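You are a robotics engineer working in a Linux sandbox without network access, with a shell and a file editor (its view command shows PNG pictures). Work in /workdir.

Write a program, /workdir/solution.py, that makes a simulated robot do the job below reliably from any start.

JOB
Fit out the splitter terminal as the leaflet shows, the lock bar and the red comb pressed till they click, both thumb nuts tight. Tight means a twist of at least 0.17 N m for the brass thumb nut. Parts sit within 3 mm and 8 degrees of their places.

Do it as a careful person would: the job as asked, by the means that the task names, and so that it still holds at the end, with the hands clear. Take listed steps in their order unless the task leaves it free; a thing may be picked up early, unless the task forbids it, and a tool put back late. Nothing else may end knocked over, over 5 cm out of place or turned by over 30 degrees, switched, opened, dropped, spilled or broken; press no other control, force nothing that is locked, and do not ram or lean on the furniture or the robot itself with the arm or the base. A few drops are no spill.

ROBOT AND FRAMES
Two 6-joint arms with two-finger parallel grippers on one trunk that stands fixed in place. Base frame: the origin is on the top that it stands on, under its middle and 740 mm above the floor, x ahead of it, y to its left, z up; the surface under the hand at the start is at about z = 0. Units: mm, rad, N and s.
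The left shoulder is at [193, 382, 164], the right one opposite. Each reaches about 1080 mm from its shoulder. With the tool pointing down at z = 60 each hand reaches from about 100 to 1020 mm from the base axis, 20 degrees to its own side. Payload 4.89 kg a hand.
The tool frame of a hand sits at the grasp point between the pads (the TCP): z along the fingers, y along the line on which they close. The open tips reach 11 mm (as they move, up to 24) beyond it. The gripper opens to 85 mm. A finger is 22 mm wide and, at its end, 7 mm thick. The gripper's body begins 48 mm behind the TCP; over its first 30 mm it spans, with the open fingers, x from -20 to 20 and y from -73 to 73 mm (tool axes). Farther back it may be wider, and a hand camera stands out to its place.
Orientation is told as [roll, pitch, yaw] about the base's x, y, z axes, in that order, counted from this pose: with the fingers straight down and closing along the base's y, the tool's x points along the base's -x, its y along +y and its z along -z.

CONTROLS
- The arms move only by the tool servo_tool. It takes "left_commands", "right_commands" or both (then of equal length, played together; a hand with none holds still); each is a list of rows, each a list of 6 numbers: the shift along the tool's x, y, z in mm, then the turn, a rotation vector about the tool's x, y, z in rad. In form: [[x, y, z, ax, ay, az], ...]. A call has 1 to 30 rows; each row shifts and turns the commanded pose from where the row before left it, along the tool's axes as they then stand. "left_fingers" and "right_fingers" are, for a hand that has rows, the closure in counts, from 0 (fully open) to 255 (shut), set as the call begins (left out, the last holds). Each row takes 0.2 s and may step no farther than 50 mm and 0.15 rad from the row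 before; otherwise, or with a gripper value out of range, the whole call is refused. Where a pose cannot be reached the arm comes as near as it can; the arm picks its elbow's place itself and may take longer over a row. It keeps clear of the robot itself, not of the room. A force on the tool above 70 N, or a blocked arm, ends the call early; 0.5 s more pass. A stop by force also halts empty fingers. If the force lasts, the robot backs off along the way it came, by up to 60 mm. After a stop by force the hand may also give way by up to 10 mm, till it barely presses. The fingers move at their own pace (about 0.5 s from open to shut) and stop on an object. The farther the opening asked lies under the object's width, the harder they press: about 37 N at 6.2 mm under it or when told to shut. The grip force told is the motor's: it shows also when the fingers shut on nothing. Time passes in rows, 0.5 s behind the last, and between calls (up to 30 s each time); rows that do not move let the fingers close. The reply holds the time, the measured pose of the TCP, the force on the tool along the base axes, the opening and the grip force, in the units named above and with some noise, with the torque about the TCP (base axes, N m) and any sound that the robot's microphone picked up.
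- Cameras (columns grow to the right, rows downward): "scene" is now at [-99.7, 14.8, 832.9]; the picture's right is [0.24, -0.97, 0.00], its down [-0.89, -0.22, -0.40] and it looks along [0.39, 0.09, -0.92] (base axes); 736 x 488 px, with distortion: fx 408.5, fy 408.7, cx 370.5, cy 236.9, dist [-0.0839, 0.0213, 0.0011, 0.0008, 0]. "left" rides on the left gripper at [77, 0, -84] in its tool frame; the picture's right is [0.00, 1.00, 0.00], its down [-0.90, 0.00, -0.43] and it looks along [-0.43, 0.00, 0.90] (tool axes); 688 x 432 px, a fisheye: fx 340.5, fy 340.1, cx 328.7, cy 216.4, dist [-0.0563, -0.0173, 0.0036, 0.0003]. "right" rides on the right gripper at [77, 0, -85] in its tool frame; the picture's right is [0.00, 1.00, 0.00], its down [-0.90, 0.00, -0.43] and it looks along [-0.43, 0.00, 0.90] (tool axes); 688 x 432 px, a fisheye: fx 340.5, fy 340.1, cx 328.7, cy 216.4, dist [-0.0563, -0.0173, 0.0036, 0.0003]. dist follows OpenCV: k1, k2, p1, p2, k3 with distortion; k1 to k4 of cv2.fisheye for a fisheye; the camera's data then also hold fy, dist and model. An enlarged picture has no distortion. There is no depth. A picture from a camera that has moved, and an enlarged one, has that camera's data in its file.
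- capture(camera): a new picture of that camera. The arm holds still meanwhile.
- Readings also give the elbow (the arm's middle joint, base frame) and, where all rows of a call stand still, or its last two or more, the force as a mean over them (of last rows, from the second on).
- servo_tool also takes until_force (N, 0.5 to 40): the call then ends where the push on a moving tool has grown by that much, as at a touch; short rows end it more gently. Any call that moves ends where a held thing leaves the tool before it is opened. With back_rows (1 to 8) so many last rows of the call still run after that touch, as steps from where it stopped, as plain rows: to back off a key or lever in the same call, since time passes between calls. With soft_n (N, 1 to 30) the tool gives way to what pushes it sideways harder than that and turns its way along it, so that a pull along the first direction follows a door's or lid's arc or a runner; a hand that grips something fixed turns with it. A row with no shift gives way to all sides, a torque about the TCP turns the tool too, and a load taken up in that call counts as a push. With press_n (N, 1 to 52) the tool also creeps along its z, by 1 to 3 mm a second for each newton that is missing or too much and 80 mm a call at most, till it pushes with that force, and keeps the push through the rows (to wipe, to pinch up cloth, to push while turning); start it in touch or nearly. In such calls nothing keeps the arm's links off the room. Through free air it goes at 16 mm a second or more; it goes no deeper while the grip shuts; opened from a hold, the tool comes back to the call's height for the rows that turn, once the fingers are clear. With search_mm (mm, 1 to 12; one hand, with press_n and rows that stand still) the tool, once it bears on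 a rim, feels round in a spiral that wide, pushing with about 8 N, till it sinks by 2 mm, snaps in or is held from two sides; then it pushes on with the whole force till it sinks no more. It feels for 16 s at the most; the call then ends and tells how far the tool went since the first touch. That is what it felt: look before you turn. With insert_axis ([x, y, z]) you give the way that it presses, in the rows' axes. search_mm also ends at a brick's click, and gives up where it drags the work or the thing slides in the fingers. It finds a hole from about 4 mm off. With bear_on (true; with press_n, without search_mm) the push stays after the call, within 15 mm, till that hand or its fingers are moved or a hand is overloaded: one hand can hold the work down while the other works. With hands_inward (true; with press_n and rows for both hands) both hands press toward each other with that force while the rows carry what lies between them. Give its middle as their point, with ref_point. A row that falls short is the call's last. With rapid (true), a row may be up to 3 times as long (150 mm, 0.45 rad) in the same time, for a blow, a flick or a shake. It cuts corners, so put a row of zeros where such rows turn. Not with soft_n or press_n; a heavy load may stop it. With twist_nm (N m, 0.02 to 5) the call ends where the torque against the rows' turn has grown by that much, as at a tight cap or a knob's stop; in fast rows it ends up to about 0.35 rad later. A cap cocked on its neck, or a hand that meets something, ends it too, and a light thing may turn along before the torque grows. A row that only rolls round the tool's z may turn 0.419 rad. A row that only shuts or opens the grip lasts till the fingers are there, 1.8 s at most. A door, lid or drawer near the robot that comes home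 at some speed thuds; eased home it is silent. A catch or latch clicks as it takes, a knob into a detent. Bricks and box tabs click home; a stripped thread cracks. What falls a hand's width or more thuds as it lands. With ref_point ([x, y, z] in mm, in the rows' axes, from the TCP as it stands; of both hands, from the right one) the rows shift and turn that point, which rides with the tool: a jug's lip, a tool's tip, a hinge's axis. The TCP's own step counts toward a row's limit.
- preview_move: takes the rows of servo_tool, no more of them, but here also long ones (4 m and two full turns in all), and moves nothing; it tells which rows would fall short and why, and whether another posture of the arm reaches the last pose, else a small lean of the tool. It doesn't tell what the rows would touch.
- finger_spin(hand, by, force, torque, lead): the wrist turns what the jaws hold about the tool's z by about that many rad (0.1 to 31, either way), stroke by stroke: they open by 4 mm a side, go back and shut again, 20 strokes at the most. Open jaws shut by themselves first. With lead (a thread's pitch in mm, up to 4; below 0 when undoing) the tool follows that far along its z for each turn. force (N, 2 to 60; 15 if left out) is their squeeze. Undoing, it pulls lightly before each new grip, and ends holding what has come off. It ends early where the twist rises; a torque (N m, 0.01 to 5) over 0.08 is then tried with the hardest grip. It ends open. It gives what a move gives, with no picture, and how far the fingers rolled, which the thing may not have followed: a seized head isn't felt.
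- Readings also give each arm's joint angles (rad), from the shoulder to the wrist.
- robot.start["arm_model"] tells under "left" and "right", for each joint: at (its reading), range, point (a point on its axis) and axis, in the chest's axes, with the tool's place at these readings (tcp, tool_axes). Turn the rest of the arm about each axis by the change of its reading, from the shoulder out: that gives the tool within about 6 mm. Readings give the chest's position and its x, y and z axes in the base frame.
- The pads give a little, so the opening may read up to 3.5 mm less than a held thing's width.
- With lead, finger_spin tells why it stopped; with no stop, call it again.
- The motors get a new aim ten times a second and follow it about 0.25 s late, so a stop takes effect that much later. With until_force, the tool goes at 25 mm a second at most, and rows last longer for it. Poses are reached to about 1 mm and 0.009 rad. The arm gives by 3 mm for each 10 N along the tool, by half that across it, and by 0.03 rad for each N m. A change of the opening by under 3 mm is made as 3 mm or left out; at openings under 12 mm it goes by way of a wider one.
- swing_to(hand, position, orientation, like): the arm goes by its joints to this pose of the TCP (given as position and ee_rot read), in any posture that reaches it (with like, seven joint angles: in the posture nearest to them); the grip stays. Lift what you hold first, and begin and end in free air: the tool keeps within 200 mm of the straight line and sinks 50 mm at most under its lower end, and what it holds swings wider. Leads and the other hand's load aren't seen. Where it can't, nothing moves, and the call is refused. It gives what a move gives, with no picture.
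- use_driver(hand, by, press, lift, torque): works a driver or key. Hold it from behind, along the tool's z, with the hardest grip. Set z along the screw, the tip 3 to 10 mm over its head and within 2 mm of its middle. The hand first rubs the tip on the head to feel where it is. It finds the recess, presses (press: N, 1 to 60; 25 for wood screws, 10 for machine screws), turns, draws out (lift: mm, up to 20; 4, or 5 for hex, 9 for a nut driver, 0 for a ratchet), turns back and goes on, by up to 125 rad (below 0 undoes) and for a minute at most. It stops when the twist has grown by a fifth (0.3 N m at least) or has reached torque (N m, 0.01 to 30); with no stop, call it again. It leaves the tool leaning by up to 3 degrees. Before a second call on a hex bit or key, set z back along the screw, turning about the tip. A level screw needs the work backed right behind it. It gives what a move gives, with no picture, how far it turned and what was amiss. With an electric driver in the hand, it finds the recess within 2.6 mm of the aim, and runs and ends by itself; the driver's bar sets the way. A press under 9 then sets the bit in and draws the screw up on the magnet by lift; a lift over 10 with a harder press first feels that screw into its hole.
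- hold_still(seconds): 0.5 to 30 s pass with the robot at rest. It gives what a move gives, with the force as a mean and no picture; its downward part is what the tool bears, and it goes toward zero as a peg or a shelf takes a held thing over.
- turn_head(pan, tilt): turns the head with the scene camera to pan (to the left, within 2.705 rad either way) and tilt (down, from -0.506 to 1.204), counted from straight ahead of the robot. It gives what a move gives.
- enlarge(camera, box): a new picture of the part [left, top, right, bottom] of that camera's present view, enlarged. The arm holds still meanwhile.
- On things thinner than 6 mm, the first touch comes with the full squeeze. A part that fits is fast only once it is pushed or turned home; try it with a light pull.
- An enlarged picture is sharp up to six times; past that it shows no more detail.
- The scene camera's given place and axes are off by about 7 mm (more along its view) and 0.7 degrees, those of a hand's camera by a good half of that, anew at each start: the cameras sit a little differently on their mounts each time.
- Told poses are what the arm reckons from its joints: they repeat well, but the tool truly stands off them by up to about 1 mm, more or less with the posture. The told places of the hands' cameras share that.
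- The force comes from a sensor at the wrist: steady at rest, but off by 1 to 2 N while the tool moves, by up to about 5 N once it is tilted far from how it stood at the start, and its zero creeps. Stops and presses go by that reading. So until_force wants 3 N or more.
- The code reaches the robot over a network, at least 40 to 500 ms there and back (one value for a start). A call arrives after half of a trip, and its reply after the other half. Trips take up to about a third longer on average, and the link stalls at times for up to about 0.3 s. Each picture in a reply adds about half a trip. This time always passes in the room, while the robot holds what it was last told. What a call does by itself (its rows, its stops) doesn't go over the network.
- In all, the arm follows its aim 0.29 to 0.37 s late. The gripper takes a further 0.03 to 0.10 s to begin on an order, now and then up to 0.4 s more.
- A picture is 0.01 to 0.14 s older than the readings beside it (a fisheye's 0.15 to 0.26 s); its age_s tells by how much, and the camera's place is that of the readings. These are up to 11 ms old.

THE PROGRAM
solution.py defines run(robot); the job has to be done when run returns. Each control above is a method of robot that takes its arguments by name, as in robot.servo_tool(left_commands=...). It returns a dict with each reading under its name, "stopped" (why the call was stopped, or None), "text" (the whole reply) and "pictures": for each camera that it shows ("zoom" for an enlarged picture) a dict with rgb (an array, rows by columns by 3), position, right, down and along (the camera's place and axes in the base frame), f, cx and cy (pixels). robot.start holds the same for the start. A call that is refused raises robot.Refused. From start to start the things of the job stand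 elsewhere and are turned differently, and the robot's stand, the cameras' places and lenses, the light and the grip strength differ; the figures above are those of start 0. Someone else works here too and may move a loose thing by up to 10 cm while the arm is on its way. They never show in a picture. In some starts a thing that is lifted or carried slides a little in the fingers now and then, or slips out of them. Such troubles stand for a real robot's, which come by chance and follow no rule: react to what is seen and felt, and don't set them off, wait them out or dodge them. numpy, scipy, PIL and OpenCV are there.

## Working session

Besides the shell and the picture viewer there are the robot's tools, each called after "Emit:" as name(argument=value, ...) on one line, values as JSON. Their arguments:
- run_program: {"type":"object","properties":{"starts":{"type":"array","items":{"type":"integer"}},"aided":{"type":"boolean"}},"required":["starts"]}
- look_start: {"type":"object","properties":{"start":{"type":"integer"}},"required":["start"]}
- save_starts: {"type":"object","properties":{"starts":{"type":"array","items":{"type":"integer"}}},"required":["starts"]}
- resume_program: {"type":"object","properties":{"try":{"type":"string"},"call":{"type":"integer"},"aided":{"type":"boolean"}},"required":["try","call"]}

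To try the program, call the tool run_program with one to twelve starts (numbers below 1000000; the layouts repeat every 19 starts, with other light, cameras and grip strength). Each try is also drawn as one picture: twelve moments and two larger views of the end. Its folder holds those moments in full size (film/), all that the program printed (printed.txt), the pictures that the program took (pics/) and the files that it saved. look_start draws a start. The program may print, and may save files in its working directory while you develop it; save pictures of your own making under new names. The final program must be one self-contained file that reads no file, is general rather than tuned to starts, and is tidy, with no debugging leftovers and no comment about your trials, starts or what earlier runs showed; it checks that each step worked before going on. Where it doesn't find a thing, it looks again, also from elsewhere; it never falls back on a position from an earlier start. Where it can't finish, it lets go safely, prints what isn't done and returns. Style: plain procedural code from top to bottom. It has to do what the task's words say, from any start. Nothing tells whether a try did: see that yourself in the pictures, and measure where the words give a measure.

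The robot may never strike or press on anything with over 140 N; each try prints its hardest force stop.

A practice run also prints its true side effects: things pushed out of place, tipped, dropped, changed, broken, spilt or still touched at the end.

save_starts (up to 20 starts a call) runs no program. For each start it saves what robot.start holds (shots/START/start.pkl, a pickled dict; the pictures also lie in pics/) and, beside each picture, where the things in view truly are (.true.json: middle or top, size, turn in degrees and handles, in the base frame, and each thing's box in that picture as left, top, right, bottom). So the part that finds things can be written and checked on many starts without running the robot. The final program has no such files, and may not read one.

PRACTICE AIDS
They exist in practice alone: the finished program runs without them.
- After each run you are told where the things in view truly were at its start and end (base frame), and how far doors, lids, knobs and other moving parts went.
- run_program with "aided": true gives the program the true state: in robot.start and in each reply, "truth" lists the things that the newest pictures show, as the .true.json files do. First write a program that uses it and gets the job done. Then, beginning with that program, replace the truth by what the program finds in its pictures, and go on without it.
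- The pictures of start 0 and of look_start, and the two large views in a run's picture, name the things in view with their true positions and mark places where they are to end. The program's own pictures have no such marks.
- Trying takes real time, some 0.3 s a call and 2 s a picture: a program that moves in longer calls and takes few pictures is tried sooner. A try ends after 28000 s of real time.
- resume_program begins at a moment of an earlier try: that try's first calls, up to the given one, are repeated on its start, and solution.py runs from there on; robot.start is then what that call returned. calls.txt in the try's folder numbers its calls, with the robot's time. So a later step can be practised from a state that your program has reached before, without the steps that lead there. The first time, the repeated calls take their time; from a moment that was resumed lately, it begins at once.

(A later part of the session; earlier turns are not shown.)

```bash
cd /workdir; cat src/f_look.py src/g_grasp.py
```

```text
# ---------------------------------------------------------------- looking

def finger_screen(width):
    tip, y = tip_depth(width), width / 2
    return shape(both([
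        box(-12, 12, y + 2, y + 8.5, tip - 40, tip + 1),
        rect(-13, 13, y + 3, y + 15, tip - 5) + rect(-20, 20, y + 1, y + 34, tip - 50) + rect(-20, 20, 0, 73, -70),
        box(-38, 21, 0, 40, -80, -48)]))


def snap(camera, place=None, corners=None):
    """A new picture: the whole one, or enlarged to the corners (points in the frame of place)."""
    if place is None:
        view = now.wide[camera] = as_view(call("capture", camera=camera)["pictures"][camera], camera)
    else:
        wide = as_view(now.wide[camera], camera)
        uv = shown(wide, place, corners)
        size = np.array(wide["rgb"].shape[1::-1])
        low = np.clip(uv.min(0), 0, size - 40)
        high = np.clip(uv.max(0), low + 40, size)
        reply = call("enlarge", camera=camera, box=[int(v) for v in (*low, *high)])
        view = as_view(reply["pictures"]["zoom"], camera)
    view["balls"] = np.vstack([mast_balls()[0, :12]] + [
        np.hstack(arm_balls(hand, tool(hand)[None], hand_balls(opening(hand)))[0][:1 if hand == camera else 3])[0]
        for hand in SIDES])
    if camera in SIDES:
        view["screens"] = [(finger_screen(opening(camera)), tool(camera))]
    return view


def set_furniture(leaflet=None):
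    """What the arms keep away from. The bench's fixtures stand at fixed places round the housing."""
    H = now.housing
    now.furniture = [block(H, 400, 1200, -900, 900, 0, 320),        # the bench opposite
                     block(H, -500, 400, 636, 1200, 0, 280),        # the neighbour's bench
                     block(H, -15, 1200, -1400, -695, -50, 830),    # the reel rack
                     block(H, 250, 345, 433, 528, 0, 84),           # the roll of labels
                     block(H, 238, 400, -565, -350, 0, 115)]        # the box of connectors
    if leaflet is None:
        now.furniture.append(block(H @ flat(125) @ LEAFLET_LEAN, 0, 315, -280, 280, -120, 0))
    else:
        now.furniture += [block(leaflet @ LEAFLET_LEAN, 0, 315, -211, 211, -10, 0),
                          block(leaflet, 5, 195, -211, 211, 0, 8), block(leaflet, 100, 195, -211, 211, 0, 170)]
    now.shell = [block(H, -115, 65, -139.5, 139.5, 0, 11), block(H, -112, 71, -58, 58, 0, 31),
                 block(H, -112, 65, -139.5, 139.5, 0, 31), block(H, -28, 28, -70, 70, 0, 55),
                 block(H, 24, 50, -163, 163, 0, 9), block(H, -86, -60, -163, 163, 0, 9)]
    now.low_ground = [block(H, -900, 900, -900, 900, -50, 26), block(H, -118, 68, -142, 142, 0, 37),
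                      block(H, -8, 8, -66, 66, 0, 58)]


def sight_housing(view, reach):
    """The housing as this picture has it, looked for within reach mm of where it is thought to be."""
    toward = unit(view["eye"][:3, 3] - now.housing[:3, 3])
    T = search(HOUSING, view, [pose(d * toward) @ now.housing for d in range(-18, 19, 6)], reach, 3)
    T = search(HOUSING, view, [pose(d * toward) @ T @ flat(yaw=a) for d in (-3, 0, 3) for a in (-0.02, 0, 0.02)], 3, 1)
    T = fit(HOUSING, view, T, (6, 6, 8, 0.015, 0.015, 0.02), (10, 7, 7, 5, 3.5, 2.5, 2))
    return T if agreement(HOUSING, view, T) > 0.5 else None


def calibrate(hand):
    """Find how the hand's camera sits on its mount, from the housing seen from several sides."""
    sights = []
    for yaw, pitch in ((-0.9, 0), (0, 0.35), (0.9, 0), (0, -0.05), (-0.5, 0.2), (0.5, 0.2)):
        goal = now.housing @ flat(-30, 0, 0, yaw - 0.5 * SIDES[hand]) @ pose((0, 0, 150), (0, pitch, 0)) @ DOWN
        if len(sights) < 4 and room_left(hand, goal, hand_balls(85))[0] > 0 and travel(hand, goal, 85):
            straight(hand, goal, rest=2)
            view = snap(hand, now.housing, box(-115, 65, -140, 140, 0, 30))
            seen = sight_housing(view, 36)
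            if seen is not None:
                sights.append((view["told"], inv(view["eye"]) @ seen))
    if len(sights) < 3:
        return False

    def misfit(x):
        H = now.housing @ twist(x[6:])
        errors = [six_of(inv(H) @ told @ twist(x[:6]) @ seen) / np.repeat((0.3, 0.002), 3) for told, seen in sights]
        return np.r_[np.ravel(errors), x[:6] / (5, 5, 8, 0.01, 0.01, 0.01), six_of(H)[2:5] / (0.4, 0.001, 0.001)]

    solved = least_squares(misfit, np.zeros(12), x_scale=np.tile(np.repeat((1, 0.003), 3), 2), loss="soft_l1")
    now.mount[hand] = twist(solved.x[:6])
    now.housing = now.housing @ twist(solved.x[6:])
    log("calibrated", hand, len(sights), solved.x[:6] * np.repeat((1, 1000), 3), six_of(now.housing) * np.repeat((1, 1000), 3), np.abs(solved.fun).max())  # DEV
    return True


def set_up():
    """Find the housing and the leaflet, and how the three cameras sit on their mounts."""
    now.housing, quality = find_housing(now.wide["scene"])
    set_furniture()
    for hand in SIDES:
        straight(hand, raised(tool(hand), 370 - tool(hand)[2, 3]), 40)
    for hand in SIDES:
        rest(other(hand))
        calibrate(hand)
    rest("right")
    call("turn_head", pan=0, tilt=1.2)
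    snap("scene")
    view = snap("scene", now.housing, box(-120, 260, -290, 290, 0, 30))
    seen = sight_housing(view, 30)
    now.mount["scene"] = inv(view["told"]) @ now.housing @ inv(seen) @ view["told"]
    set_furniture(find_leaflet(dict(view, eye=view["told"] @ now.mount["scene"])))


def note_parts(found, least):
    """Bring the list of loose parts up to date with what was found. Returns the parts seen."""
    seen = []
    for quality, name, T in sorted(found, key=lambda part: -part[0] - KINDS[part[1]].size[0] / 500):
        if quality < 0.28 or any(covers(p.name, p.pose, T[:3, 3], 8) or covers(name, T, p.pose[:3, 3], 8) for p in seen):
            continue
        known = [p for p in now.parts if p.name == name and covers(name, p.pose, T[:3, 3], 2)]
        if known:
            known[0].pose, known[0].quality = T, quality
            seen.append(known[0])
        elif quality > least and sum(p.name == name for p in seen) < now.wanted.count(name):
            seen.append(SimpleNamespace(name=name, pose=T, quality=quality))
            now.parts.append(seen[-1])
    return seen


def area_round(T, dx, dy):
    return T[0, 3] - dx, T[0, 3] + dx, T[1, 3] - dy, T[1, 3] + dy


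def missing():
    """The kinds of which fewer parts are known than are still wanted."""
    return {name for name in now.wanted if sum(p.name == name for p in now.parts) < now.wanted.count(name)}


def survey():
    """List the loose parts from enlarged pictures of the whole bench, with both arms out of the way."""
    for hand in SIDES:
        rest(hand)
    centres = [now.housing @ flat(x, y) for x in (-170, 160) for y in (-340, 0, 340)]
    tiles = [(snap("scene", centre, slab(190, 250, 0, 20)), area_round(centre, 200, 260)) for centre in centres]
    now.parts = []
    found = [part for view, area in tiles for part in scan(view, area, now.wanted)]
    note_parts(found, 0.45)
    if missing():
        log("by edges", missing())  # DEV
        note_parts(found + [part for view, area in tiles for part in scan(view, area, missing(), False)], 0.38)
    for k, (view, area) in enumerate(tiles):  # DEV
        keep(view, "d%03d_tile%d" % (DBG.calls, k))  # DEV


def pictures_of(spot, count):
    """Pictures of a spot of the bench, taken by one hand from sides as far apart as there is room for."""
    goals = np.array([spot @ flat(yaw=k * np.pi / 6) @ pose(turn=(0, pitch, 0)) @ flat(-15, 0, 150) @ DOWN
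                      for pitch in (0, 0.35, 0.7) for k in range(12)])
    rooms = {hand: room_left(hand, goals, hand_balls(85), rest_pose(other(hand))) for hand in SIDES}
    hand = max(SIDES, key=lambda hand: (rooms[hand] > 0).sum() + SIDES[hand] * spot[1, 3] / 100)
    eyes, views = (goals @ now.on_tool[hand])[:, :3, 3], []
    worth, apartness = np.minimum(rooms[hand], 20) + 50 * (goals[:, 2, 2] < -0.99), np.full(len(goals), 150.0)
    untried = rooms[hand] > 0
    while len(views) < count and untried.any() and rest(other(hand)):
        k = np.where(untried, worth + apartness, -99).argmax()
        untried[k] = False
        if travel(hand, goals[k], 85):
            servo(hand, STILL * 2)
            views.append(snap(hand, spot, slab(115, 115, 0, 30)))
            apartness = np.minimum(apartness, np.linalg.norm(eyes - eyes[k], axis=1))
            untried &= apartness > 50
    return views


def hunt(name):
    """Go over the bench with the hands' cameras till a part of that kind is found."""
    for spot in sorted((now.housing @ flat(x, y) for x in (-380, -190, 0, 150) for y in range(-480, 481, 160)),
                       key=lambda T: apart(T, now.last_seen)):
        if any(p.name == name for p in now.parts):
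            return
        for view in pictures_of(spot, 1):
            area = area_round(spot, 170, 170)
            found = scan(view, area, now.wanted)
            note_parts(found, 0.55)
            seen = note_parts(found + scan(view, area, [name], False), 0.5)
            show("hunt", view, [(KINDS[p.name], p.pose) for p in seen])  # DEV

# ---------------------------------------------------------------- choosing a grip

HOVER = 64


def raised(T, height):
    return pose((0, 0, height)) @ T


def obstacles(part):
    """The housing and all loose parts but this one, as blocks."""
    others = [(p.pose, KINDS[p.name].size) for p in now.parts if p is not part]
    return now.shell + [block(T, -x, x, -y, y, 0, z) for T, (x, y, z) in others]


def grips(name):
    """The ways to hold a part. With a plain one it can go straight into its seat."""
    kind, ways = KINDS[name], []
    for quarter, shift, pitch, extra in itertools.product(
            np.arange(0, 4, 1 if kind.turns else 0.25), kind.shifts,
            (0, 0.15, -0.15, 0.3, -0.3, 0.45, -0.45, 0.6, -0.6), (14, 8)):
        across = int(quarter) % 2 * kind.turns
        if across < len(kind.widths):
            width = kind.widths[across]
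            tip = (-shift - 6 * np.sign(pitch) * (abs(pitch) > 0.2), 0, kind.tip + 11 * np.sin(abs(pitch)))
            plain = not (across or pitch or shift != kind.shifts[0])
            ways.append(SimpleNamespace(
                tool=flat(yaw=quarter * np.pi / 2) @ pose(tip, (0, pitch, 0)) @ DOWN @ flat(z=-tip_depth(width)),
                width=width, open=width + extra, plain=plain,
                cost=20 * (not plain) + 20 * abs(pitch) + 4 * across + abs(shift - kind.shifts[0]) / 15 - extra / 3))
    return ways


def touches(name):
    """The ways to set the shut fingers on top of a part, to slide it."""
    ways = []
    for yaw, roll, pitch in itertools.product(np.arange(16) * np.pi / 8, (0, 0.2, -0.2, 0.4, -0.4), (0, 0.25, -0.25, 0.5, -0.5)):
        T = flat(yaw=yaw) @ pose(turn=(roll, pitch, 0)) @ DOWN
        corner = np.r_[-np.sign(T[2, :2].round(3)) * (11, 7), tip_depth(0)]
        ways.append(SimpleNamespace(tool=flat(z=KINDS[name].size[2]) @ T @ pose(-corner), width=0, open=0,
                                    plain=False, cost=70 + 10 * np.hypot(2 * roll, pitch)))
    return ways


def clearance(poses, balls, blocks):
    centres = balls[:, :3] @ poses[:, :3, :3].transpose(0, 2, 1) + poses[:, None, :3, 3]
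    return block_gap(np.dstack([centres, np.tile(balls[:, 3], (len(poses), 1))]), blocks)


def room_around(hand, poses, balls):
    """The arm's room at these poses, straight over them and drawn back from them."""
    return np.min([room_left(hand, at, balls, rest_pose(other(hand)))
                   for at in (poses, raised(poses, HOVER), poses @ flat(z=-HOVER))], 0)


def with_room(part, ways, place):
    """Those ways that have room with the part at that place, each with its hand, best first."""
    chosen, blocks = [], obstacles(part)
    for hand, wide in itertools.product(SIDES, sorted({way.open for way in ways})):
        some = [way for way in ways if way.open == wide]
        poses, balls = np.array([place @ way.tool for way in some]), hand_balls(wide)
        reach = np.hypot(*(place[:2, 3] - (60, 420 * SIDES[hand])))
        for way, room, gap in zip(some, room_around(hand, poses, balls), clearance(poses, balls, blocks)):
            if room > 0 and gap > 1:
                failed = sum(near_pose(T, place @ way.tool, 30, 0.35) for side, T in now.failed if side == hand)
                cost = way.cost + 12 / gap + 30 / (room + 3) + reach / 200 + 30 * failed
                chosen.append(SimpleNamespace(**{**vars(way), "hand": hand, "cost": cost}))
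    return sorted(chosen, key=lambda grip: grip.cost)


def choose_grips(part):
    """The grips that have room, best first. Where there is no good one, the part may be slid instead."""
    chosen = with_room(part, grips(part.name), part.pose)
    if not chosen or chosen[0].cost > 70:
        chosen += with_room(part, touches(part.name), part.pose)
    return sorted(chosen, key=lambda grip: grip.cost)


def free_places(part, places, hand):
    """Those of the places (part poses) where the part would lie clear and could be gripped plainly."""
    blocks = obstacles(part) + now.furniture
    places = places[clearance(places, part_balls(part.name), blocks) > 9]
    good = np.zeros(len(places), bool)
    for way in [way for way in grips(part.name) if way.plain][::2 if KINDS[part.name].turns else 8]:
        poses, balls = places @ way.tool, hand_balls(way.open)
        good |= (clearance(poses, balls, blocks) > 6) & (room_around(hand, poses, balls) > 6)
    return places[good]


def staging_place(part, grip):
    """The nearest place on the bench where the part can be put down and taken again plainly."""
    spread = [now.housing @ flat(x, y) for x in range(-250, 131, 12) for y in range(-450, 451, 25)]
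    spread.sort(key=lambda T: apart(T, part.pose) + 0.5 * apart(T, now.housing))
    yaws = [yaw_of(part.pose)] + [yaw_of(now.housing) + k * np.pi / 2 for k in range(4)] * KINDS[part.name].turns
    for first in range(0, len(spread), 60):
        places = np.array([flat(*T[:2, 3], 0, yaw) for T in spread[first:first + 60] for yaw in yaws])
        for place in free_places(part, places, grip.hand):
            poses, balls = (place @ grip.tool)[None], hand_balls(grip.open)
            if min(clearance(poses, balls, obstacles(part)), room_around(grip.hand, poses, balls)) > 4:
                return place
    return None


def sliding_place(part, touch):
    """The nearest place to which the part can be slid in a straight line, and where it can be gripped."""
    blocks, body, ways = obstacles(part) + now.furniture, part_balls(part.name), grips(part.name)
    least = min(3, clearance(part.pose[None], body, blocks)[0] - 0.5)
    for distance, turn in itertools.product(range(20, 150, 15), np.arange(16) * np.pi / 8):
        line = np.array([part.pose @ flat(d * np.cos(turn), d * np.sin(turn)) for d in np.linspace(0, distance, 9)])
        poses = line @ touch.tool
        if (clearance(line, body, blocks).min() > least and clearance(poses, hand_balls(0), blocks).min() > 1
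                and room_around(touch.hand, poses, hand_balls(0)).min() > 0
                and with_room(part, ways, line[-3]) and with_room(part, ways, line[-1])):
            return line[-1]
    return None
```

```bash
cd /workdir; cat src/h_fetch.py src/i_seat.py dbg.py tools/exp_whole.py
```

```text
# ---------------------------------------------------------------- taking a part

def lower(hand, goal, force=6, step=3):
    """Go straight to the goal, but stop at a touch. Returns how far over the goal the tool is."""
    straight(hand, goal, step, until_force=force)
    return tool(hand)[2, 3] - goal[2, 3]


def holding():
    """Whether the part that was gripped is still between the fingers."""
    return now.held is not None and abs(opening(now.held.hand) - now.held.width + 1) < 3.5


def let_go(hand, width, rise=HOVER):
    servo(hand, STILL, width)
    now.held = None
    straight(hand, raised(tool(hand), rise))


def look_closely(part, hand):
    """From over the part: is it there? Its place and those of its neighbours are corrected."""
    reach = max(KINDS[part.name].size[0] + 20, 100)
    view, area = snap(hand, part.pose, slab(reach, 100, 0, 20)), area_round(part.pose, reach + 30, reach + 30)
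    T = settle(part.name, dict(view, screens=view["screens"] + [(SHELL, now.housing)]), part.pose, 8, 0.1)
    quality = confirmed(part.name, view, T)
    seen = note_parts(scan(view, area, now.wanted) + [(quality, part.name, T)] * int(quality > 0.55), 0.7)
    show("look", view, [(KINDS[p.name], p.pose) for p in seen])  # DEV
    log("look", part.name, quality, part.quality)  # DEV
    if any(p is part for p in seen):
        return True
    now.parts = [p for p in now.parts if p is not part]
    now.ghosts.append(part)
    now.last_seen = part.pose
    if part.name in missing():
        note_parts(scan(view, area, [part.name], False), 0.55)
    return False


def close_reaches(view, T):
    reach = max(3.0, 0.8 * zoom(view, T))
    return reach, reach, 0.6 * reach, 3, 2.5


def fit_load(view, starts, radius, sigma):
    """The held part near one of these poses: how well the picture agrees, and its pose in the tool frame."""
    name, T = now.held.name, tool(now.held.hand)
    model, reaches = KINDS[name].near, close_reaches(view, T)
    sigma = (*sigma, 0.005 * KINDS[name].turns + 1e-4)
    there = fit(model, view, search(model, view, [T @ start for start in starts], radius, 0.5), sigma, reaches)
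    if name == "lock bar" and radius[0] > 2:
        there = fit(model, view, along_bar(view, there, 24), sigma, reaches)
    return agreement(model, view, there, 2), inv(T) @ there


def sight_grip():
    """Measure how the part sits in the fingers while it still stands where it lay."""
    held = now.held
    x, y, z = KINDS[held.name].size
    view = snap(held.hand, tool(held.hand) @ held.pose, slab(x + 45, y + 45, 0, z))
    quality, seen = fit_load(view, [held.pose], (6, 1.5), (2, 0.7, 0.4, 0.003, 0.003))
    log("  grip", six_of(inv(held.pose) @ seen) * np.repeat((1, 1000), 3), quality)  # DEV
    show("grip", view, [(KINDS[held.name].near, tool(held.hand) @ seen)])  # DEV
    if quality > 0.25:
        held.pose = held.gripped = seen


def take(part, grip):
    """Come down on the part, grip it and lift it. Returns whether the hand holds it."""
    hand, lying = grip.hand, flat(*part.pose[:2, 3], 0, yaw_of(part.pose))
    goal = lying @ grip.tool
    straight(hand, goal @ flat(z=-25), width=grip.open, rest=1)
    short = lower(hand, on_grid(hand, goal), 8, 5)
    if short < 2:
        straight(hand, on_grid(hand, goal), rest=1)
        servo(hand, STILL, grip.width - 7)
        off = six_of(inv(goal) @ tool(hand)) * (1, 0, 1, 0, 1, 0)
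        held = inv(grip.tool @ twist(off))
        if not KINDS[part.name].turns:
            held = held @ flat(yaw=yaw_of(grip.tool @ DOWN))
        now.held = SimpleNamespace(name=part.name, hand=hand, pose=held, gripped=held, width=grip.width)
        log("take", part.name, hand, grip.plain, "short", short, "width", opening(hand), now.reply[hand + "_grip_force"], force(hand))  # DEV
        if holding() and grip.plain:
            sight_grip()
        if holding() and not straight(hand, raised(tool(hand), HOVER), 16) and holding():
            return True
    log("take failed", part.name, short, opening(hand), now.reply["stopped"])  # DEV
    let_go(hand, grip.open)
    return False


def put_down(part, grip, place):
    """Carry the held part to a place on the bench and leave it there."""
    hand, goal = grip.hand, place @ grip.tool
    if travel(hand, raised(goal, HOVER)) and not straight(hand, raised(goal, 24)):
        lower(hand, raised(goal, -3), 4)
        log("put down", place[:2, 3], tool(hand)[2, 3] - goal[2, 3], now.reply["stopped"])  # DEV
        part.pose = place
    let_go(hand, grip.open)
    return part.pose is place


def put_aside():
    """Free the hand: a part that it still holds goes back on the bench."""
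    held, hand = now.held, now.held.hand
    straight(hand, raised(tool(hand), max(0, HOVER + 4 - (tool(hand) @ held.pose)[2, 3])), 10)
    part = SimpleNamespace(name=held.name, pose=tool(hand) @ held.pose, quality=1)
    grip = SimpleNamespace(hand=hand, tool=inv(held.gripped), open=held.width + 14)
    place = staging_place(part, grip) if holding() else None
    if place is None:
        let_go(hand, grip.open, 0)
    else:
        now.parts.append(part)
        put_down(part, grip, place)


def slide(part, touch, place):
    """Set the shut fingers on the part and slide it to that place."""
    hand, goal = touch.hand, part.pose @ touch.tool
    straight(hand, raised(goal, 8), width=0, rest=1)
    touched = abs(lower(hand, raised(goal, -5), 4, 2) - 5) < 3.5
    if touched:
        straight(hand, raised(tool(hand), -2))
        log("slide", tool(hand)[2, 3] - goal[2, 3], force(hand), part.pose[:2, 3], place[:2, 3])  # DEV
        straight(hand, place @ inv(part.pose) @ tool(hand), 5, until_force=15)
        part.pose = flat(*(tool(hand) @ inv(touch.tool))[:2, 3], 0, yaw_of(part.pose))
        log("slid", force(hand), now.reply["stopped"])  # DEV
    straight(hand, raised(tool(hand), HOVER))
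    return touched


def fetch(part, grip):
    """One go at a part: take it, or else move it to where it can be taken plainly. Returns False at a hitch."""
    hand, before = grip.hand, part.pose
    if not (rest(other(hand)) and travel(hand, before @ grip.tool @ flat(z=-HOVER), grip.open)):
        log("no way", part.name, now.reply["stopped"])  # DEV
        return False
    servo(hand, STILL)
    if not look_closely(part, hand):
        log("not there", part.name, before[:2, 3])  # DEV
        return True
    near = [g for g in choose_grips(part) if g.hand == hand and g.plain >= grip.plain and bool(g.width) == bool(grip.width)
            and near_pose(tool(hand) @ flat(z=HOVER), part.pose @ g.tool, 12, 0.2)]
    if not near:
        log("moved", part.name, before[:2, 3], part.pose[:2, 3])  # DEV
        return apart(before, part.pose) > 3
    grip = near[0]
    if grip.plain:
        return take(part, grip)
    place = staging_place(part, grip) if grip.width else sliding_place(part, grip)
    if place is None:
        log("no place", part.name)  # DEV
        return False
    return take(part, grip) and put_down(part, grip, place) if grip.width else slide(part, grip, place)


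def pick_up(name):
    """Get a part of that kind into a hand, gripped plainly. Returns whether that worked."""
    for _ in range(16):
        if not any(p.name == name for p in now.parts):
            survey()
            hunt(name)
        options = [(grip, p) for p in now.parts if p.name == name for grip in choose_grips(p)[:1]]
        if not options:
            return False
        grip, part = min(options, key=lambda option: option[0].cost - 10 * option[1].quality)
        if not fetch(part, grip):
            now.failed.append((grip.hand, part.pose @ grip.tool))
        if now.held:
            now.parts = [p for p in now.parts if p is not part]
            return True
    return False

# ---------------------------------------------------------------- seating a part

def seat(name, x, y, z, entry):
    """A part's place in the housing, and how far over it the part meets its guides."""
    return SimpleNamespace(name=name, pose=flat(x, y, z, np.pi / 2), entry=entry)


STEPS = ([seat("green adapter", -83, y, 14.1, 10.4) for y in (105, 63, 21, -21)]
         + [seat("blue adapter", -83, y, 14.1, 10.4) for y in (-63, -105)]
         + [seat("lock bar", -83, 0, 24, 9.3)]
         + [seat("grommet", 63.5, y, 14.3, 16.7) for y in (45, -45)]
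         + [seat("drum", 0, y, 4.2, 12.6) for y in (105, -105)]
         + [seat("splitter", 0, 0, 4.2, 6.6)]
         + [seat("spacer", 0, y, 4.2, 49.7) for y in (58, -58)]
         + [seat("cassette", 0, 0, 22.2, 31.7), seat("comb", 0, 0, 24.2, 4.7), seat("cover", 0, 0, 33.2, 20.7)]
         + [seat("thumb nut", 0, y, 35.7, 18.2) for y in (58, -58)])
# How far over its seat a part may rest before it is pressed or screwed home.
PROUD = {"lock bar": 3.5, "comb": 3.5, "thumb nut": 10}
TORQUE = 0.25


def sight_load(view):
    """The held part's pose in the tool frame, or None: as it was gripped, or slid down, or along."""
    gripped, notch = now.held.gripped, 1 / max(25, KINDS[now.held.name].size[0])
    slid = [gripped @ pose((0, 0, z), (0, k * notch, 0)) for z in np.arange(-9, 3.1, 0.75) for k in (0, -1, 1, -2, 2, -4, 4)]
    guesses = [(0, fit_load(view, [gripped], (0, 0), (0.5, 0.5, 0.3, 0.003, 0.003))),
               (0.05, fit_load(view, slid[::7], (0, 1), (0.3, 0.5, 1.5, 0.003, 0.005))),
               (0.12, fit_load(view, [gripped], (8, 1.5), (2, 0.7, 0.4, 0.003, 0.003))),
               (0.16, fit_load(view, slid, (2, 1), (1, 0.5, 1.5, 0.003, 0.02)))]
    _, (quality, seen) = max(guesses, key=lambda g: g[1][0] - g[0] - 0.06 * max(0, (inv(gripped) @ g[1][1])[2, 3]))
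    log("  load", six_of(inv(gripped) @ seen) * np.repeat((1, 1000), 3), quality, *[(six_of(inv(gripped) @ g[1])[[0, 2, 4]] * (1, 1, 1000)).round(1).tolist() + [round(float(g[0]), 2)] for _, g in guesses])  # DEV
    return seen if quality > 0.3 else None


def sight_seat(view, step):
    """The step's seat as this picture has it. Parts in the housing and in the hand hide some of it."""
    H = now.housing
    screens = [(KINDS[done.name], H @ done.pose) for done in now.done if done.name != "cover"]
    load = [(KINDS[now.held.name], tool(now.held.hand) @ now.held.pose)] if now.held else []
    centre = H @ flat(*step.pose[:3, 3])
    x = adjust(HOUSING, [dict(view, screens=view["screens"] + screens + load)],
               lambda v, x: inv(v["eye"]) @ centre @ twist(x) @ inv(centre) @ H,
               (1, 1, 0.7, 0.002, 0.002, 0.004), 1.5 * np.array(close_reaches(view, centre)) - (0, 0, 0, 1.5, 1.25))
    place = centre @ twist(x) @ inv(centre) @ H @ step.pose
    log("  seat", x * np.repeat((1, 1000), 3))  # DEV
    if step.name == "comb":
        tray = fit(KINDS["cassette"], dict(view, screens=view["screens"] + load), place @ flat(z=-2),
                   (1, 1, 0.3, 0.002, 0.002, 0.01), close_reaches(view, place))
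        place = tray @ flat(z=2)
    return place


def view_of_seat(hand, step):
    x, y, _ = KINDS[step.name].size + 45
    return snap(hand, now.housing @ step.pose, slab(x, y, 0, step.entry + 20))


def sits_right(hand, step):
    """Whether a picture from over the seat shows the part in it."""
    kind, view = KINDS[step.name], view_of_seat(hand, step)
    place = sight_seat(view, step)
    view = dict(view, screens=view["screens"] + [(HOUSING, place @ inv(step.pose))])
    there = fit(kind.near, view, search(kind.near, view, [place], 1.5, 0.5),
                (1, 1, 1, 0.01, 0.01, 0.01 * kind.turns + 1e-4), close_reaches(view, place))
    show("seated", view, [(kind.near, there)])  # DEV
    log("  seated", six_of(inv(place) @ there) * np.repeat((1, 1000), 3), agreement(kind.near, view, there, 2))  # DEV
    return agreement(kind.near, view, there, 2) > 0.3


def press_home(hand, step):
    """Press the part down with the shut fingers, harder each time. Returns whether it clicked."""
    place, height = now.housing @ step.pose, KINDS[step.name].size[2] + tip_depth(0)
    turn = np.pi * round(yaw_of(inv(place) @ tool(hand) @ DOWN) / np.pi)
    for x in (0, 110, -110, 0) if step.name == "lock bar" else (0, 0):
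        goal = place @ flat(x, 0, height, turn) @ DOWN
        straight(hand, raised(goal, 18), width=0, rest=2)
        short = lower(hand, raised(goal, -3), 5) - 3
        log("touch", x, short)  # DEV
        if short < PROUD[step.name] + 1:
            for depth in (7, 5, 4):         # the arm gives by 3 mm for each 10 N
                stopped = servo(hand, [[0, 0, 1, 0, 0, 0]] * depth + STILL * 2)
                log("press", tool(hand)[2, 3] - goal[2, 3], force(hand), now.heard)  # DEV
                if stopped or now.heard:
                    break
            servo(hand, [[0, 0, -6, 0, 0, 0]] * 4)
        straight(hand, raised(goal, 18))
        if now.heard:
            break
    straight(hand, raised(goal, HOVER - 20))
    return bool(now.heard)


def screw_down(hand):
    """Run the nut down its stud till the twist reaches TORQUE, twice over. Returns whether it did."""
    tight, start = 0, tool(hand)
    for _ in range(7):
        stopped = call("finger_spin", hand=hand, by=31, force=15, torque=TORQUE, lead=1.0)["stopped"]
        log("spin", tool(hand)[:3, 3] - start[:3, 3], stopped, now.reply["fingers rolled"], now.reply["strokes"])  # DEV
        tight = tight + 1 if stopped and "torque asked" in stopped else 0
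        if tight == 2:
            return start[2, 3] - tool(hand)[2, 3] > 3
    return False


def lead_in(step):
    """Bring the held part to its seat and lower it into its guides. Returns the tool's goal, or None."""
    held, hand = now.held, now.held.hand
    flips = [F for F in (np.eye(4), flat(yaw=np.pi))
             if room_around(hand, (now.housing @ step.pose @ F @ inv(held.pose))[None], hand_balls(held.width)) > 0]
    if not flips:
        return None
    flip = min(flips, key=lambda F: abs((step.pose @ F @ inv(held.pose) @ flat(80))[1, 3]))
    goal = now.housing @ step.pose @ flip @ inv(held.pose)
    if not travel(hand, raised(goal, HOVER + 4 - step.pose[2, 3])):
        return None
    for attempt in range(4):
        if straight(hand, raised(goal, step.entry + 6), 10, rest=2) or not holding():
            return None
        view = view_of_seat(hand, step)
        seen = sight_load(view)
        show("load", view, [(KINDS[step.name].near, tool(hand) @ (held.pose if seen is None else seen))])  # DEV
        if seen is None:
            return None
        held.pose = seen
        goal = sight_seat(view, step) @ flip @ inv(held.pose)
        straight(hand, on_grid(hand, raised(goal, step.entry + 3), held.pose[:3, 3]), rest=2)
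        miss = six_of(inv(raised(goal @ held.pose, step.entry + 3)) @ tool(hand) @ held.pose) * np.repeat((1, 1000), 3)  # DEV
        lower(hand, raised(tool(hand), -round(step.entry + 6)), 10 + 3 * attempt, 2)
        short = tool(hand)[2, 3] - goal[2, 3]
        log("insert", step.name, "miss", miss[[0, 1, 5]], "short", short, force(hand), now.reply["stopped"])  # DEV
        if attempt and PROUD.get(step.name, 2.5) <= short < step.entry + 3 and holding():
            servo(hand, STILL * 3, press_n=12, search_mm=3)
            short = tool(hand)[2, 3] - goal[2, 3]
            log("search", short, (tool(hand) - goal)[:2, 3], now.reply["stopped"])  # DEV
        if short < PROUD.get(step.name, 2.5) and holding():
            return goal
    return None


def fit_part(step):
    """Fetch the step's part, seat it and check it. Returns whether that worked."""
    for _ in range(4):
        if not pick_up(step.name):
            return False
        hand, width = now.held.hand, now.held.width
        now.heard = False
        goal = lead_in(step)
        if goal is None:
            log("LEAD-IN FAILED", now.reply["stopped"], opening(hand))  # DEV
            put_aside()
            continue
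        home = step.name != "thumb nut" or screw_down(hand)
        let_go(hand, width + (4 if step.name == "comb" else 8), HOVER + 10 - step.pose[2, 3])
        if step.name in ("lock bar", "comb"):
            home = press_home(hand, step)
            servo(hand, STILL, width + 14)
        return sits_right(hand, step) and home
    return False


def start_up(robot):
    now.robot, now.reply, now.held, now.parts, now.done, now.heard = robot, robot.start, None, [], [], False
    now.ghosts, now.failed, now.last_seen = [], [], flat(300)
    now.wanted = [step.name for step in STEPS]
    now.mount = {camera: np.eye(4) for camera in ("left", "right", "scene")}
    now.on_tool = {hand: inv(tool(hand)) @ told_pose(robot.start["pictures"][hand]) for hand in SIDES}
    now.wide = {camera: as_view(robot.start["pictures"][camera], camera) for camera in now.mount}

import pickle,os
np.set_printoptions(precision=2,suppress=True,linewidth=190)
DBG=SimpleNamespace(n=0,calls=0,lines=[])
def fmt(a): return '%.2f'%a if isinstance(a,float) else ' '.join(str(a).split()).replace('[ ','[').replace(": the force on the tool changed by as much as was asked; the commanded pose now lies on the row's line, as far along as the tool got",'')
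def log(*a):
    with open('log.txt','a') as f: f.write('%d %.0f '%(DBG.calls,now.reply['time_s'])+' '.join(map(fmt,a))+"\n")
def force(hand): return np.array(now.reply[hand+'_force'])
def keep(v,tag): pickle.dump({k:x for k,x in v.items() if not isinstance(k,tuple)},open(tag+'.pkl','wb'))
def show(tag,view,items):
    DBG.n+=1;im=(255*(view['rgb'][...,::-1]/255.)**.6).astype(np.uint8).copy()
    for model,T in items:
        o=edge_matches(model,view,T,5,5)
        if o:
            for (u,v),d,w in zip(o.uv-o.off[:,None]*o.normal,o.off,o.weight): cv2.circle(im,(int(u*16),int(v*16)),14,(0,255,0) if abs(d)<2 and w>.1 else (0,0,255),-1,cv2.LINE_AA,4)
    cv2.imwrite('d%03d_%s.jpg'%(DBG.calls,tag),im);keep(dict(view,items=[T for m,T in items],tools={h:tool(h) for h in SIDES}),'d%03d_%s'%(DBG.calls,tag))
_call=call
def call(control,**arguments):
    DBG.calls+=1;r=_call(control,**arguments)
    if 'heard' in r['text'] or 'sound' in r['text']: log('  TEXT',[l for l in r['text'].split('\n') if 'heard' in l or 'sound' in l])
    if r['stopped'] and 'as much as was asked' not in r['text'] and control!='finger_spin': log('  STOP',[l for l in r['text'].split('\n') if l.startswith('stopped')])
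    with open('texts.txt','a') as f: f.write('#%d %s %s\n%s\n'%(DBG.calls,control,{k:(v if 'commands' not in k else (len(v),np.sum(v,0))) for k,v in arguments.items()},r['text']))
    return r
def checkpoint():
    pickle.dump({k:v for k,v in vars(now).items() if k not in('robot',)},open('cp%03d.pk'%DBG.calls,'wb'));log('CHECKPOINT')
def restore(robot,path):
    vars(now).update(pickle.load(open(path,'rb')));now.robot=robot;now.reply={**now.reply,**robot.start};DBG.calls=int(path[-6:-3])
RESUME=''
def run(robot):
    if RESUME: restore(robot,RESUME)
    else:
        start_up(robot);set_up();survey()
        log([(p.name[:7],round(p.quality*100)) for p in now.parts]);checkpoint()
    for step in STEPS[len(now.done):]:
        if not fit_part(step): log('FAILED',step.name);print('FAILED',len(now.done),step.name);break
        now.done.append(step);now.wanted.remove(step.name);checkpoint()
    else: print('DONE')
```

```bash
cd /workdir; cat tools/lg.py; cat tools/dl.py tools/ed.py; ls tools; ls runs | tr '\n' ' '; python tools/lg.py 027 | cut -c1-200 | head -120
```

```text
import sys,glob,re,numpy as np
def nums(s): return [float(x) for x in re.findall(r'-?\d+\.?\d*(?:e-?\d+)?',s)]
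for a in sys.argv[1:]:
  for d in sorted(glob.glob('/workdir/runs/'+a+'*')):
    L=open(d+'/log.txt').read().split('\n');last='';print('==',d.split('/')[-1],L[-2][:12])
    for l in L:
        w=l.split(' ',2)
        if len(w)<3: continue
        t=w[2].strip();k=t.split()[0];show=True;v=nums(t)
        if k in('CHECKPOINT','slid','touch','spin','calibrated') or t.startswith('put down'): show=False
        if k=='calibrated': show=v[0]<4 or v[-1]>2.5
        if k=='take' and 'failed' not in t: show=False;last=t.split(' left')[0].split(' right')[0][5:]
        if k=='look': show=0.1<v[0]<.38 and v[1]<.6
        if k=='grip': show=v[6]<.26 or abs(v[0])>2 or abs(v[1])>1.2;t='grip %.1f %.1f q%.2f %s'%(v[0],v[1],v[6],last)
        if k=='load': show=v[6]<.45 or max(map(abs,v[:3]))>1.2 or abs(v[4])>15;t='load %s q%.2f %s | '%(np.round([v[0],v[1],v[2],v[4]],1),v[6],last)+t.split(' [',2)[2].replace(' ','')
        if k=='seat': show=max(map(abs,v[:3]))>1.6
        if k=='seated': show=v[6]<.5 or max(map(abs,v[:3]))>1.8;t='seated %s q%.2f %s'%(np.round(v[:3],1),v[6],last)
        if k=='insert': s=float(t.split('short ')[1].split()[0]);show=s>(10 if 'nut' in t else 3.5 if 'bar' in t or 'comb' in t else 1.5);t=t.split(' stopped')[0]
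        if k=='press': show='True' in t and v[3]>40
        if k=='TEXT': show='snap' not in t
        if k=='spin': show='None' not in t and 'torque asked' not in t
        if t.startswith("[('"):
            q=re.findall(r"\('([a-z ]+)', (\d+)",t);t='found %d '%len(q)+' '.join(n+b for n,b in q if int(b)<60)
        if k=='STOP' and 'sank' in t: show=False
        if show: print(w[0],t.replace('; the commanded pose is now the measured one','').replace('stopped in ','').replace(' hand): ',') ')[:150])
from dev import *
G=src('abcdefghi');globals().update({k:v for k,v in G.items() if not k.startswith('__')})
def state(run,n=None):
    d=glob.glob(f'/workdir/runs/{run:03d}_*')[0] if isinstance(run,int) else '/workdir/runs/'+run
    cps=sorted(glob.glob(d+'/cp*.pk'));cp=[c for c in cps if n is None or int(os.path.basename(c)[2:-3])<=n][-1]
    vars(now).update(pickle.load(open(cp,'rb')));return d
def view(d,n,tag): return pickle.load(open(f'{d}/d{n:03d}_{tag}.pkl','rb'))
def sub(f,a,b):
    f='/workdir/src/'+f if '/' not in f else f
    s=open(f).read(); assert s.count(a)==1,(f,s.count(a),a); open(f,'w').write(s.replace(a,b))
def redef(f,name,new):
    import re
    f='/workdir/src/'+f if '/' not in f else f
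    s=open(f).read(); m=re.search(r'^def %s\(.*?(?=^\n\n\S|\Z)'%name,s,re.S|re.M); assert m,name
    open(f,'w').write(s[:m.start()]+new.strip('\n')+'\n'+s[m.end():])
d1.py
d10.py
d11.py
d12.py
d13.py
d14.py
d15.py
d16.py
d17.py
d18.py
d19.py
d2.py
d20.py
d21.py
d22.py
d3.py
d4.py
d5.py
d6.py
d7.py
d8.py
d9.py
dev.py
dims.py
dl.py
e1.py
ed.py
exp_whole.py
fit0.py
geo.py
h1.py
h2.py
h3.py
kin.py
lg.py
mont.py
mv.py
p1.py
pm.py
pr.py
truth.py
002_start0 003_start0 004_start0 005_start0 006_start0 007_start1 008_start0 010_start0 011_start0 012_start0 012_start18 013_start1 013_start11 013_start13 013_start2 013_start3 013_start5 013_start7 013_start9 014_start7 015_start7 016_start7 017_start7 018_start7 019_start7 020_start7 021_start7 022_start19 022_start20 022_start21 022_start22 023_start19 024_start19 025_start19 026_start23 026_start24 026_start25 026_start26 026_start27 026_start28 027_start25 027_start29 027_start30 027_start31 027_start32 027_start33 027_start34 027_start35 027_start36 027_start37 028_start19 028_start21 028_start23 028_start24 028_start28 028_start32 == 027_start25 454 1169 CHE
38 found 19 
109 take failed green adapter 15.50 40.70 None
175 insert blue adapter miss [-0.26 0.27 -3.08] short 9.55 [-0.5 -1.1 0.6]
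179 insert blue adapter miss [-0.25 -0.33 -2.81] short 9.60 [-0.5 -1.1 0.9]
180 search -0.20 [0.36 -1.15] row 3 (right) it sank and bears again, or is held from two sides
358 insert cassette miss [0.47 0.37 1.01] short 11.23 [-1.3 -0.4 1.9]
442 insert thumb nut miss [-0.08 -0.38 -0.79] short 16.96 [-0.1 1.3 1. ]
446 insert thumb nut miss [-0.14 0.6 -0.46] short 16.73 [0.3 0.4 1. ]
447 search 4.43 [0.38 -1.65] row 3 (left) it sank and bears again, or is held from two sides
== 027_start29 496 1002 FAI
38 by edges {'drum', 'splitter'}
38 found 19 cover56
321 take failed spacer 0.40 8.60 None
326 not there spacer [181.15 -322.07]
412 load [-1.4 -0.7 -0.  -0. ] q0.57 cover | -0.2,-0.0,-0.1,0.25][-0.1,-5.0,-0.0,0.49][-1.4,-0.0,-0.0,0.57][-0.1,-5.0,0.2,0.48]
414 STOP ['row 4 (right) the held thing left the tool']
414 insert cover miss [-0.26 -0.81 1.77] short 18.63 [0.6 0.2 -1. ]
415 LEAD-IN FAILED None 4.00
425 by edges {'cover'}
496 FAILED cover
== 027_start30 370 822 FAIL
38 found 19 cover57
105 insert green adapter miss [-0.22 0.07 1.3 ] short 9.47 [-0.1 -0.4 1. ]
109 insert green adapter miss [-0.15 -0.53 3.2 ] short 9.21 [-0.4 -0.7 1.2]
110 search -0.69 [-0.02 -0.96] row 3 (right) it sank and bears again, or is held from two sides
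142 STOP ['row 11 (right) the held thing left the tool']
142 LEAD-IN FAILED row 11 (right) the held thing left the tool 20.00
227 insert grommet miss [-0.58 0.36 -2.6 ] short 11.56 [0.2 -0.2 -0.9]
307 not there spacer [351.1 -217.56]
360 STOP ['row 7 (right) the held thing left the tool']
360 LEAD-IN FAILED row 7 (right) the held thing left the tool 16.10
370 by edges {'comb'}
370 FAILED comb
== 027_start31 259 445 FAIL
38 by edges {'drum'}
38 found 19 cover59
249 STOP ['row 15 (left) the held thing left the tool']
249 LEAD-IN FAILED row 15 (left) the held thing left the tool 6.40
259 by edges {'grommet'}
259 FAILED grommet
== 027_start32 476 1163 CHE
38 found 19 cover57 comb57
69 insert green adapter miss [-0.26 -0.38 -3.01] short 8.42 [0.4 -0.3 -0.7]
224 take failed grommet -0.00 5.90 None
229 not there grommet [161.32 105.12]
291 STOP ['row 2 (right) the held thing left the tool']
== 027_start33 455 1254 CHE
38 found 19 
216 moved grommet [167. 345.6] [159.82 344.45]
348 insert cassette miss [-0.24 0.01 1.75] short 11.90 [0.1 -0.1 -0.5]
352 insert cassette miss [-0.1 0.51 1.16] short 11.74 [-0.6 0.8 -0.8]
353 search -0.56 [0.72 -0.23] row 3 (left) it sank and bears again, or is held from two sides
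== 027_start34 361 652 FAIL
38 found 19 comb48
84 STOP ['row 4 (left) the held thing left the tool']
84 LEAD-IN FAILED row 4 (left) the held thing left the tool 19.30
199 STOP ['row 7 (left) the held thing left the tool']
199 LEAD-IN FAILED row 7 (left) the held thing left the tool 6.40
361 FAILED comb
== 027_start35 247 502 FAIL
38 found 19 
79 take failed green adapter -0.30 19.10 None
85 not there green adapter [450.73 7.99]
137 insert green adapter miss [-0.42 0.15 1.35] short 9.50 [0. -0.5 0.9]
141 insert green adapter miss [-0.74 0.43 1.49] short 9.17 [0.1 -0.1 1.3]
142 search -0.53 [0.5 -0.53] row 3 (left) it sank and bears again, or is held from two sides
240 not there grommet [354.51 -267.73]
247 by edges {'grommet'}
247 FAILED grommet
== 027_start36 358 605 FAIL
38 found 19 cover57
53 insert green adapter miss [-0.11 0.59 -5.1 ] short 8.59 [-0.2 0.5 -0.1]
197 STOP ['row 6 (right) the force on the tool passed its limit at 214 N (the readings are from after the stop)']
217 insert grommet miss [0.55 0.5 -0.89] short 12.58 [-0.1 0.3 1. ]
303 insert splitter miss [-0.86 -0.38 3.56] short 4.60 [0.7 0.7 0.5]
335 take failed spacer 1.10 7.90 None
340 not there spacer [212.07 -368.25]
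351 not there spacer [353.02 -165.8 ]
358 FAILED spacer
== 027_start37 155 268 FAIL
38 by edges {'lock bar'}
38 found 19 
50 load [ 0.  -0.1 -2.6  0.7] q0.91 green adapter | 0.1,-0.0,0.0,0.45][0.0,-2.6,0.7,0.91][1.7,-0.1,-0.0,0.85][-0.4,-2.8,26.1,0.91]
155 FAILED lock bar
```

```bash
cd /workdir; cat tools/d16.py tools/d17.py tools/d21.py tools/d18.py exp.py; nproc; free -g
```

```text
from dl import *
def why(part):
    for label,ways in (('grips',grips(part.name)),('touch',touches(part.name))):
        for hand in SIDES:
            best=[]
            for wide in sorted({w.open for w in ways}):
                poses=np.array([part.pose@w.tool for w in ways if w.open==wide]);b=hand_balls(wide)
                best+=list(zip(room_around(hand,poses,b),clearance(poses,b,obstacles(part))))
            best=np.array(best);k=np.minimum(best[:,0],best[:,1]-1).argmax()
            print('   ',label,hand,'best both',best[k],'max room',best[:,0].max().round(1),'max gap',best[:,1].max().round(1))
if __name__=='__main__':
  ims=[]
  for run,name,at in [('027_start37','lock bar',None),('027_start34','comb',None),('027_start35','grommet',(75,24,125)),('027_start36','spacer',(170,-402,0)),('027_start30','comb',None),('027_start31','grommet',None)]:
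    d=state(run);ps=[p for p in now.parts if p.name==name]
    if at: ps=[SimpleNamespace(name=name,pose=flat(at[0],at[1],0,np.radians(at[2])),quality=1)];now.parts=[p for p in now.parts if p.name!=name]
    print(run,now.housing[:2,3])
    for p in ps: print('  ',p.name,p.pose[:2,3],round(yaw_of(p.pose),2),round(p.quality,2));why(p)
from d16 import *
import re
seen={}
for d in sorted(glob.glob('/workdir/runs/02[1-9]_*')):
    st=int(d.split('start')[1]);cps=sorted(glob.glob(d+'/cp*.pk'))
    if cps and int(os.path.basename(cps[0])[2:-3])<60: seen[st%19]=(st,cps[0])
print(sorted(seen))
for lay,(st,cp) in sorted(seen.items()):
    vars(now).update(pickle.load(open(cp,'rb')));now.failed=[];now.ghosts=[]
    print('layout',lay,'start',st,len(now.parts),now.housing[:2,3])
    for p in now.parts:
        c=choose_grips(p)
        if not c or c[0].cost>25:
            print('   ',p.name,p.pose[:2,3],six_of(inv(now.housing)@p.pose)[[0,1,5]],len(c),*((c[0].hand,c[0].plain,c[0].width,c[0].open,round(c[0].cost),round(np.arccos(-c[0].tool[2,2]),2)) if c else ()))
from d18 import *
from multiprocessing import Pool
cv2.setNumThreads(1)
def one(f):
    D=load(f);t=truth_of(D);t0=time.time();name=D['name']
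    g,q,col,T=find_fallen(name,D['views'],D['spot']);kind=KINDS[name];c=carry(T,(0,0,kind.size[2]/2));tilt=np.degrees(np.arccos(np.clip(T[2,2],-1,1)))
    tag=f.split('start')[1][:-3].replace('/drop','.')
    flip=max([x[0] for x in now.found if x[3][:3,2]@T[:3,2]<0 and np.linalg.norm(carry(x[3],(0,0,kind.size[2]/2))-c)<4]+[-99])
    s='%s %s g%.2f/%.2f q%.2f c%.2f tilt %.0f %s %.0fs'%(tag,name[:7],g,flip,q,col,tilt,('err %.1f true tilt %s'%(np.linalg.norm(c-t['centre']),t.get('tilt'))) if t else c.round(),time.time()-t0)
    ims=[]
    for v in now.views[:3 if len(sys.argv)>2 else 1]:
        M=crop(v,c,max(25,kind.size[0]*1.25),200);im=cv2.warpAffine(canvas(v,.5),M,(200,200),flags=cv2.INTER_CUBIC);ims.append(im)
        for u in shown(v,T,outline(kind.whole,v,T,4)[0])@M[:,:2].T+M[:,2]: cv2.circle(im,(int(u[0]*16),int(u[1]*16)),12,(255,0,255),-1,cv2.LINE_AA,4)
    im=np.hstack(ims)
    return s,label(im,'%s q%.2f t%.0f'%(tag,q,tilt))
if __name__=='__main__':
    fs=[f for f in drops(sys.argv[1]) if len(sys.argv)<3 or f.split('start')[1][:-3].replace('/drop','.') in sys.argv[2:]]
    R=Pool(2).map(one,fs,1)
    for s,_ in R: print(s)
    sheet([i for _,i in R],2 if len(sys.argv)>2 else 8,'../v/a.png')
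from dl import *
def drops(pat='028'):
    return sorted(glob.glob('/workdir/runs/%s*/drop*.pk'%pat))
def load(f):
    D=pickle.load(open(f,'rb'));vars(now).update(D['now']);now.reply=D['reply'];return D
def crop(view,c,r,size=260):
    uv=shown(view,np.eye(4),[c])[0];z=zoom(view,pose(c))*r
    M=np.array([[size/2/z,0,size/2-uv[0]*size/2/z],[0,size/2/z,size/2-uv[1]*size/2/z]]);return M
if __name__=='__main__':
  ims=[]
  for f in drops(sys.argv[1]):
    D=load(f);v=D['views'][0];c=np.r_[D['released'][:2,3],12]
    im=cv2.warpAffine(canvas(v),crop(v,c,75),(260,260),flags=cv2.INTER_CUBIC)
    ims.append(label(im,f.split('start')[1][:-3].replace('/drop','.')+' '+D['name']+' %d'%len(D['views'])))
  print(len(ims),v['rgb'].shape,zoom(v,pose(c)))
  sheet(ims[:20],5,'../v/a.png');sheet(ims[20:],5,'../v/b.png')
def truth_of(D):
    key={'green adapter':'green dup','blue adapter':'blue dup','cassette':'splice cass'}.get(D['name'],D['name'])
    ts=[t for t in D['truth'] if key in t['name'] and not any(np.linalg.norm((now.housing@s.pose)[:2,3]-t['centre'][:2])<3 for s in now.done if s.name==D['name'])]
    return min(ts,key=lambda t:np.hypot(*(np.array(t['centre'][:2])-D['released'][:2,3]))) if ts else None
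def run(robot):
    start_up(robot);set_up();survey()
    dice=np.random.default_rng(int(abs(np.sum(robot.start['pictures']['scene']['rgb'][::7,::7].astype(int)))))
    n=int(dice.choice([0,0,2,5,6,6,7,7,8,9,10,11,12,12,13,14,14,15,15,16]))
    for step in STEPS[:n]:
        if not fit_part(step): break
        now.done.append(step);now.wanted.remove(step.name)
    names=list(dict.fromkeys(now.wanted));names=names[:2]+list(dice.permutation(names[2:]))
    names=(names[:4]+[k for k in now.wanted if k in('grommet','spacer','thumb nut')][::-1])[:8]
    ys=list(dice.permutation([-105,-35,35,105]));got=[]
    for k,name in enumerate(names):
        name=str(name)
        if not any(p.name==name for p in now.parts) or not pick_up(name): continue
        hand=now.held.hand;big=KINDS[name].size[0]>35
        if k<3: spot=now.housing@flat(dice.uniform(-90,50),ys[k]*(.5 if big else 1)+dice.uniform(-20,20))
        else:
            spot=now.housing@flat(dice.uniform(-170,100),dice.choice([-1,1])*dice.uniform(170,300))
        tilt=dice.normal(0,.05 if big else .2,2) if k<4 else np.array([0,dice.choice([-1,1])*dice.uniform(.5,.9)])
        for t in range(20):
            P=spot@flat(0,0,HOVER+4+10*(k>=4),dice.uniform(0,6.3))@pose(turn=(*tilt,0));goal=P@inv(now.held.pose)
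            if room_left(hand,goal,carried_by(hand),rest_pose(other(hand)))[0]>5: break
        travel(hand,goal);P=tool(hand)@now.held.pose;let_go(hand,now.held.width+8,30);now.wanted.remove(name)
        spot=flat(*(P[:2,3]+dice.normal(0,20,2)))
        views=pictures_of(spot,3)
        tr=[t for t in now.reply.get('truth',[])]
        pickle.dump(dict(name=name,spot=spot,released=P,views=[{k:x for k,x in v.items() if not isinstance(k,tuple)} for v in views],truth=tr,
            now={k:v for k,v in vars(now).items() if k not in('robot','wide','reply')},reply={k:v for k,v in now.reply.items() if k!='pictures'}),open('drop%d.pk'%k,'wb'))
        got.append(name)
    print(len(now.done),got)
2
               total        used        free      shared  buff/cache   available
Mem:               3           0           3           0           0           3
Swap:              0           0           0
```

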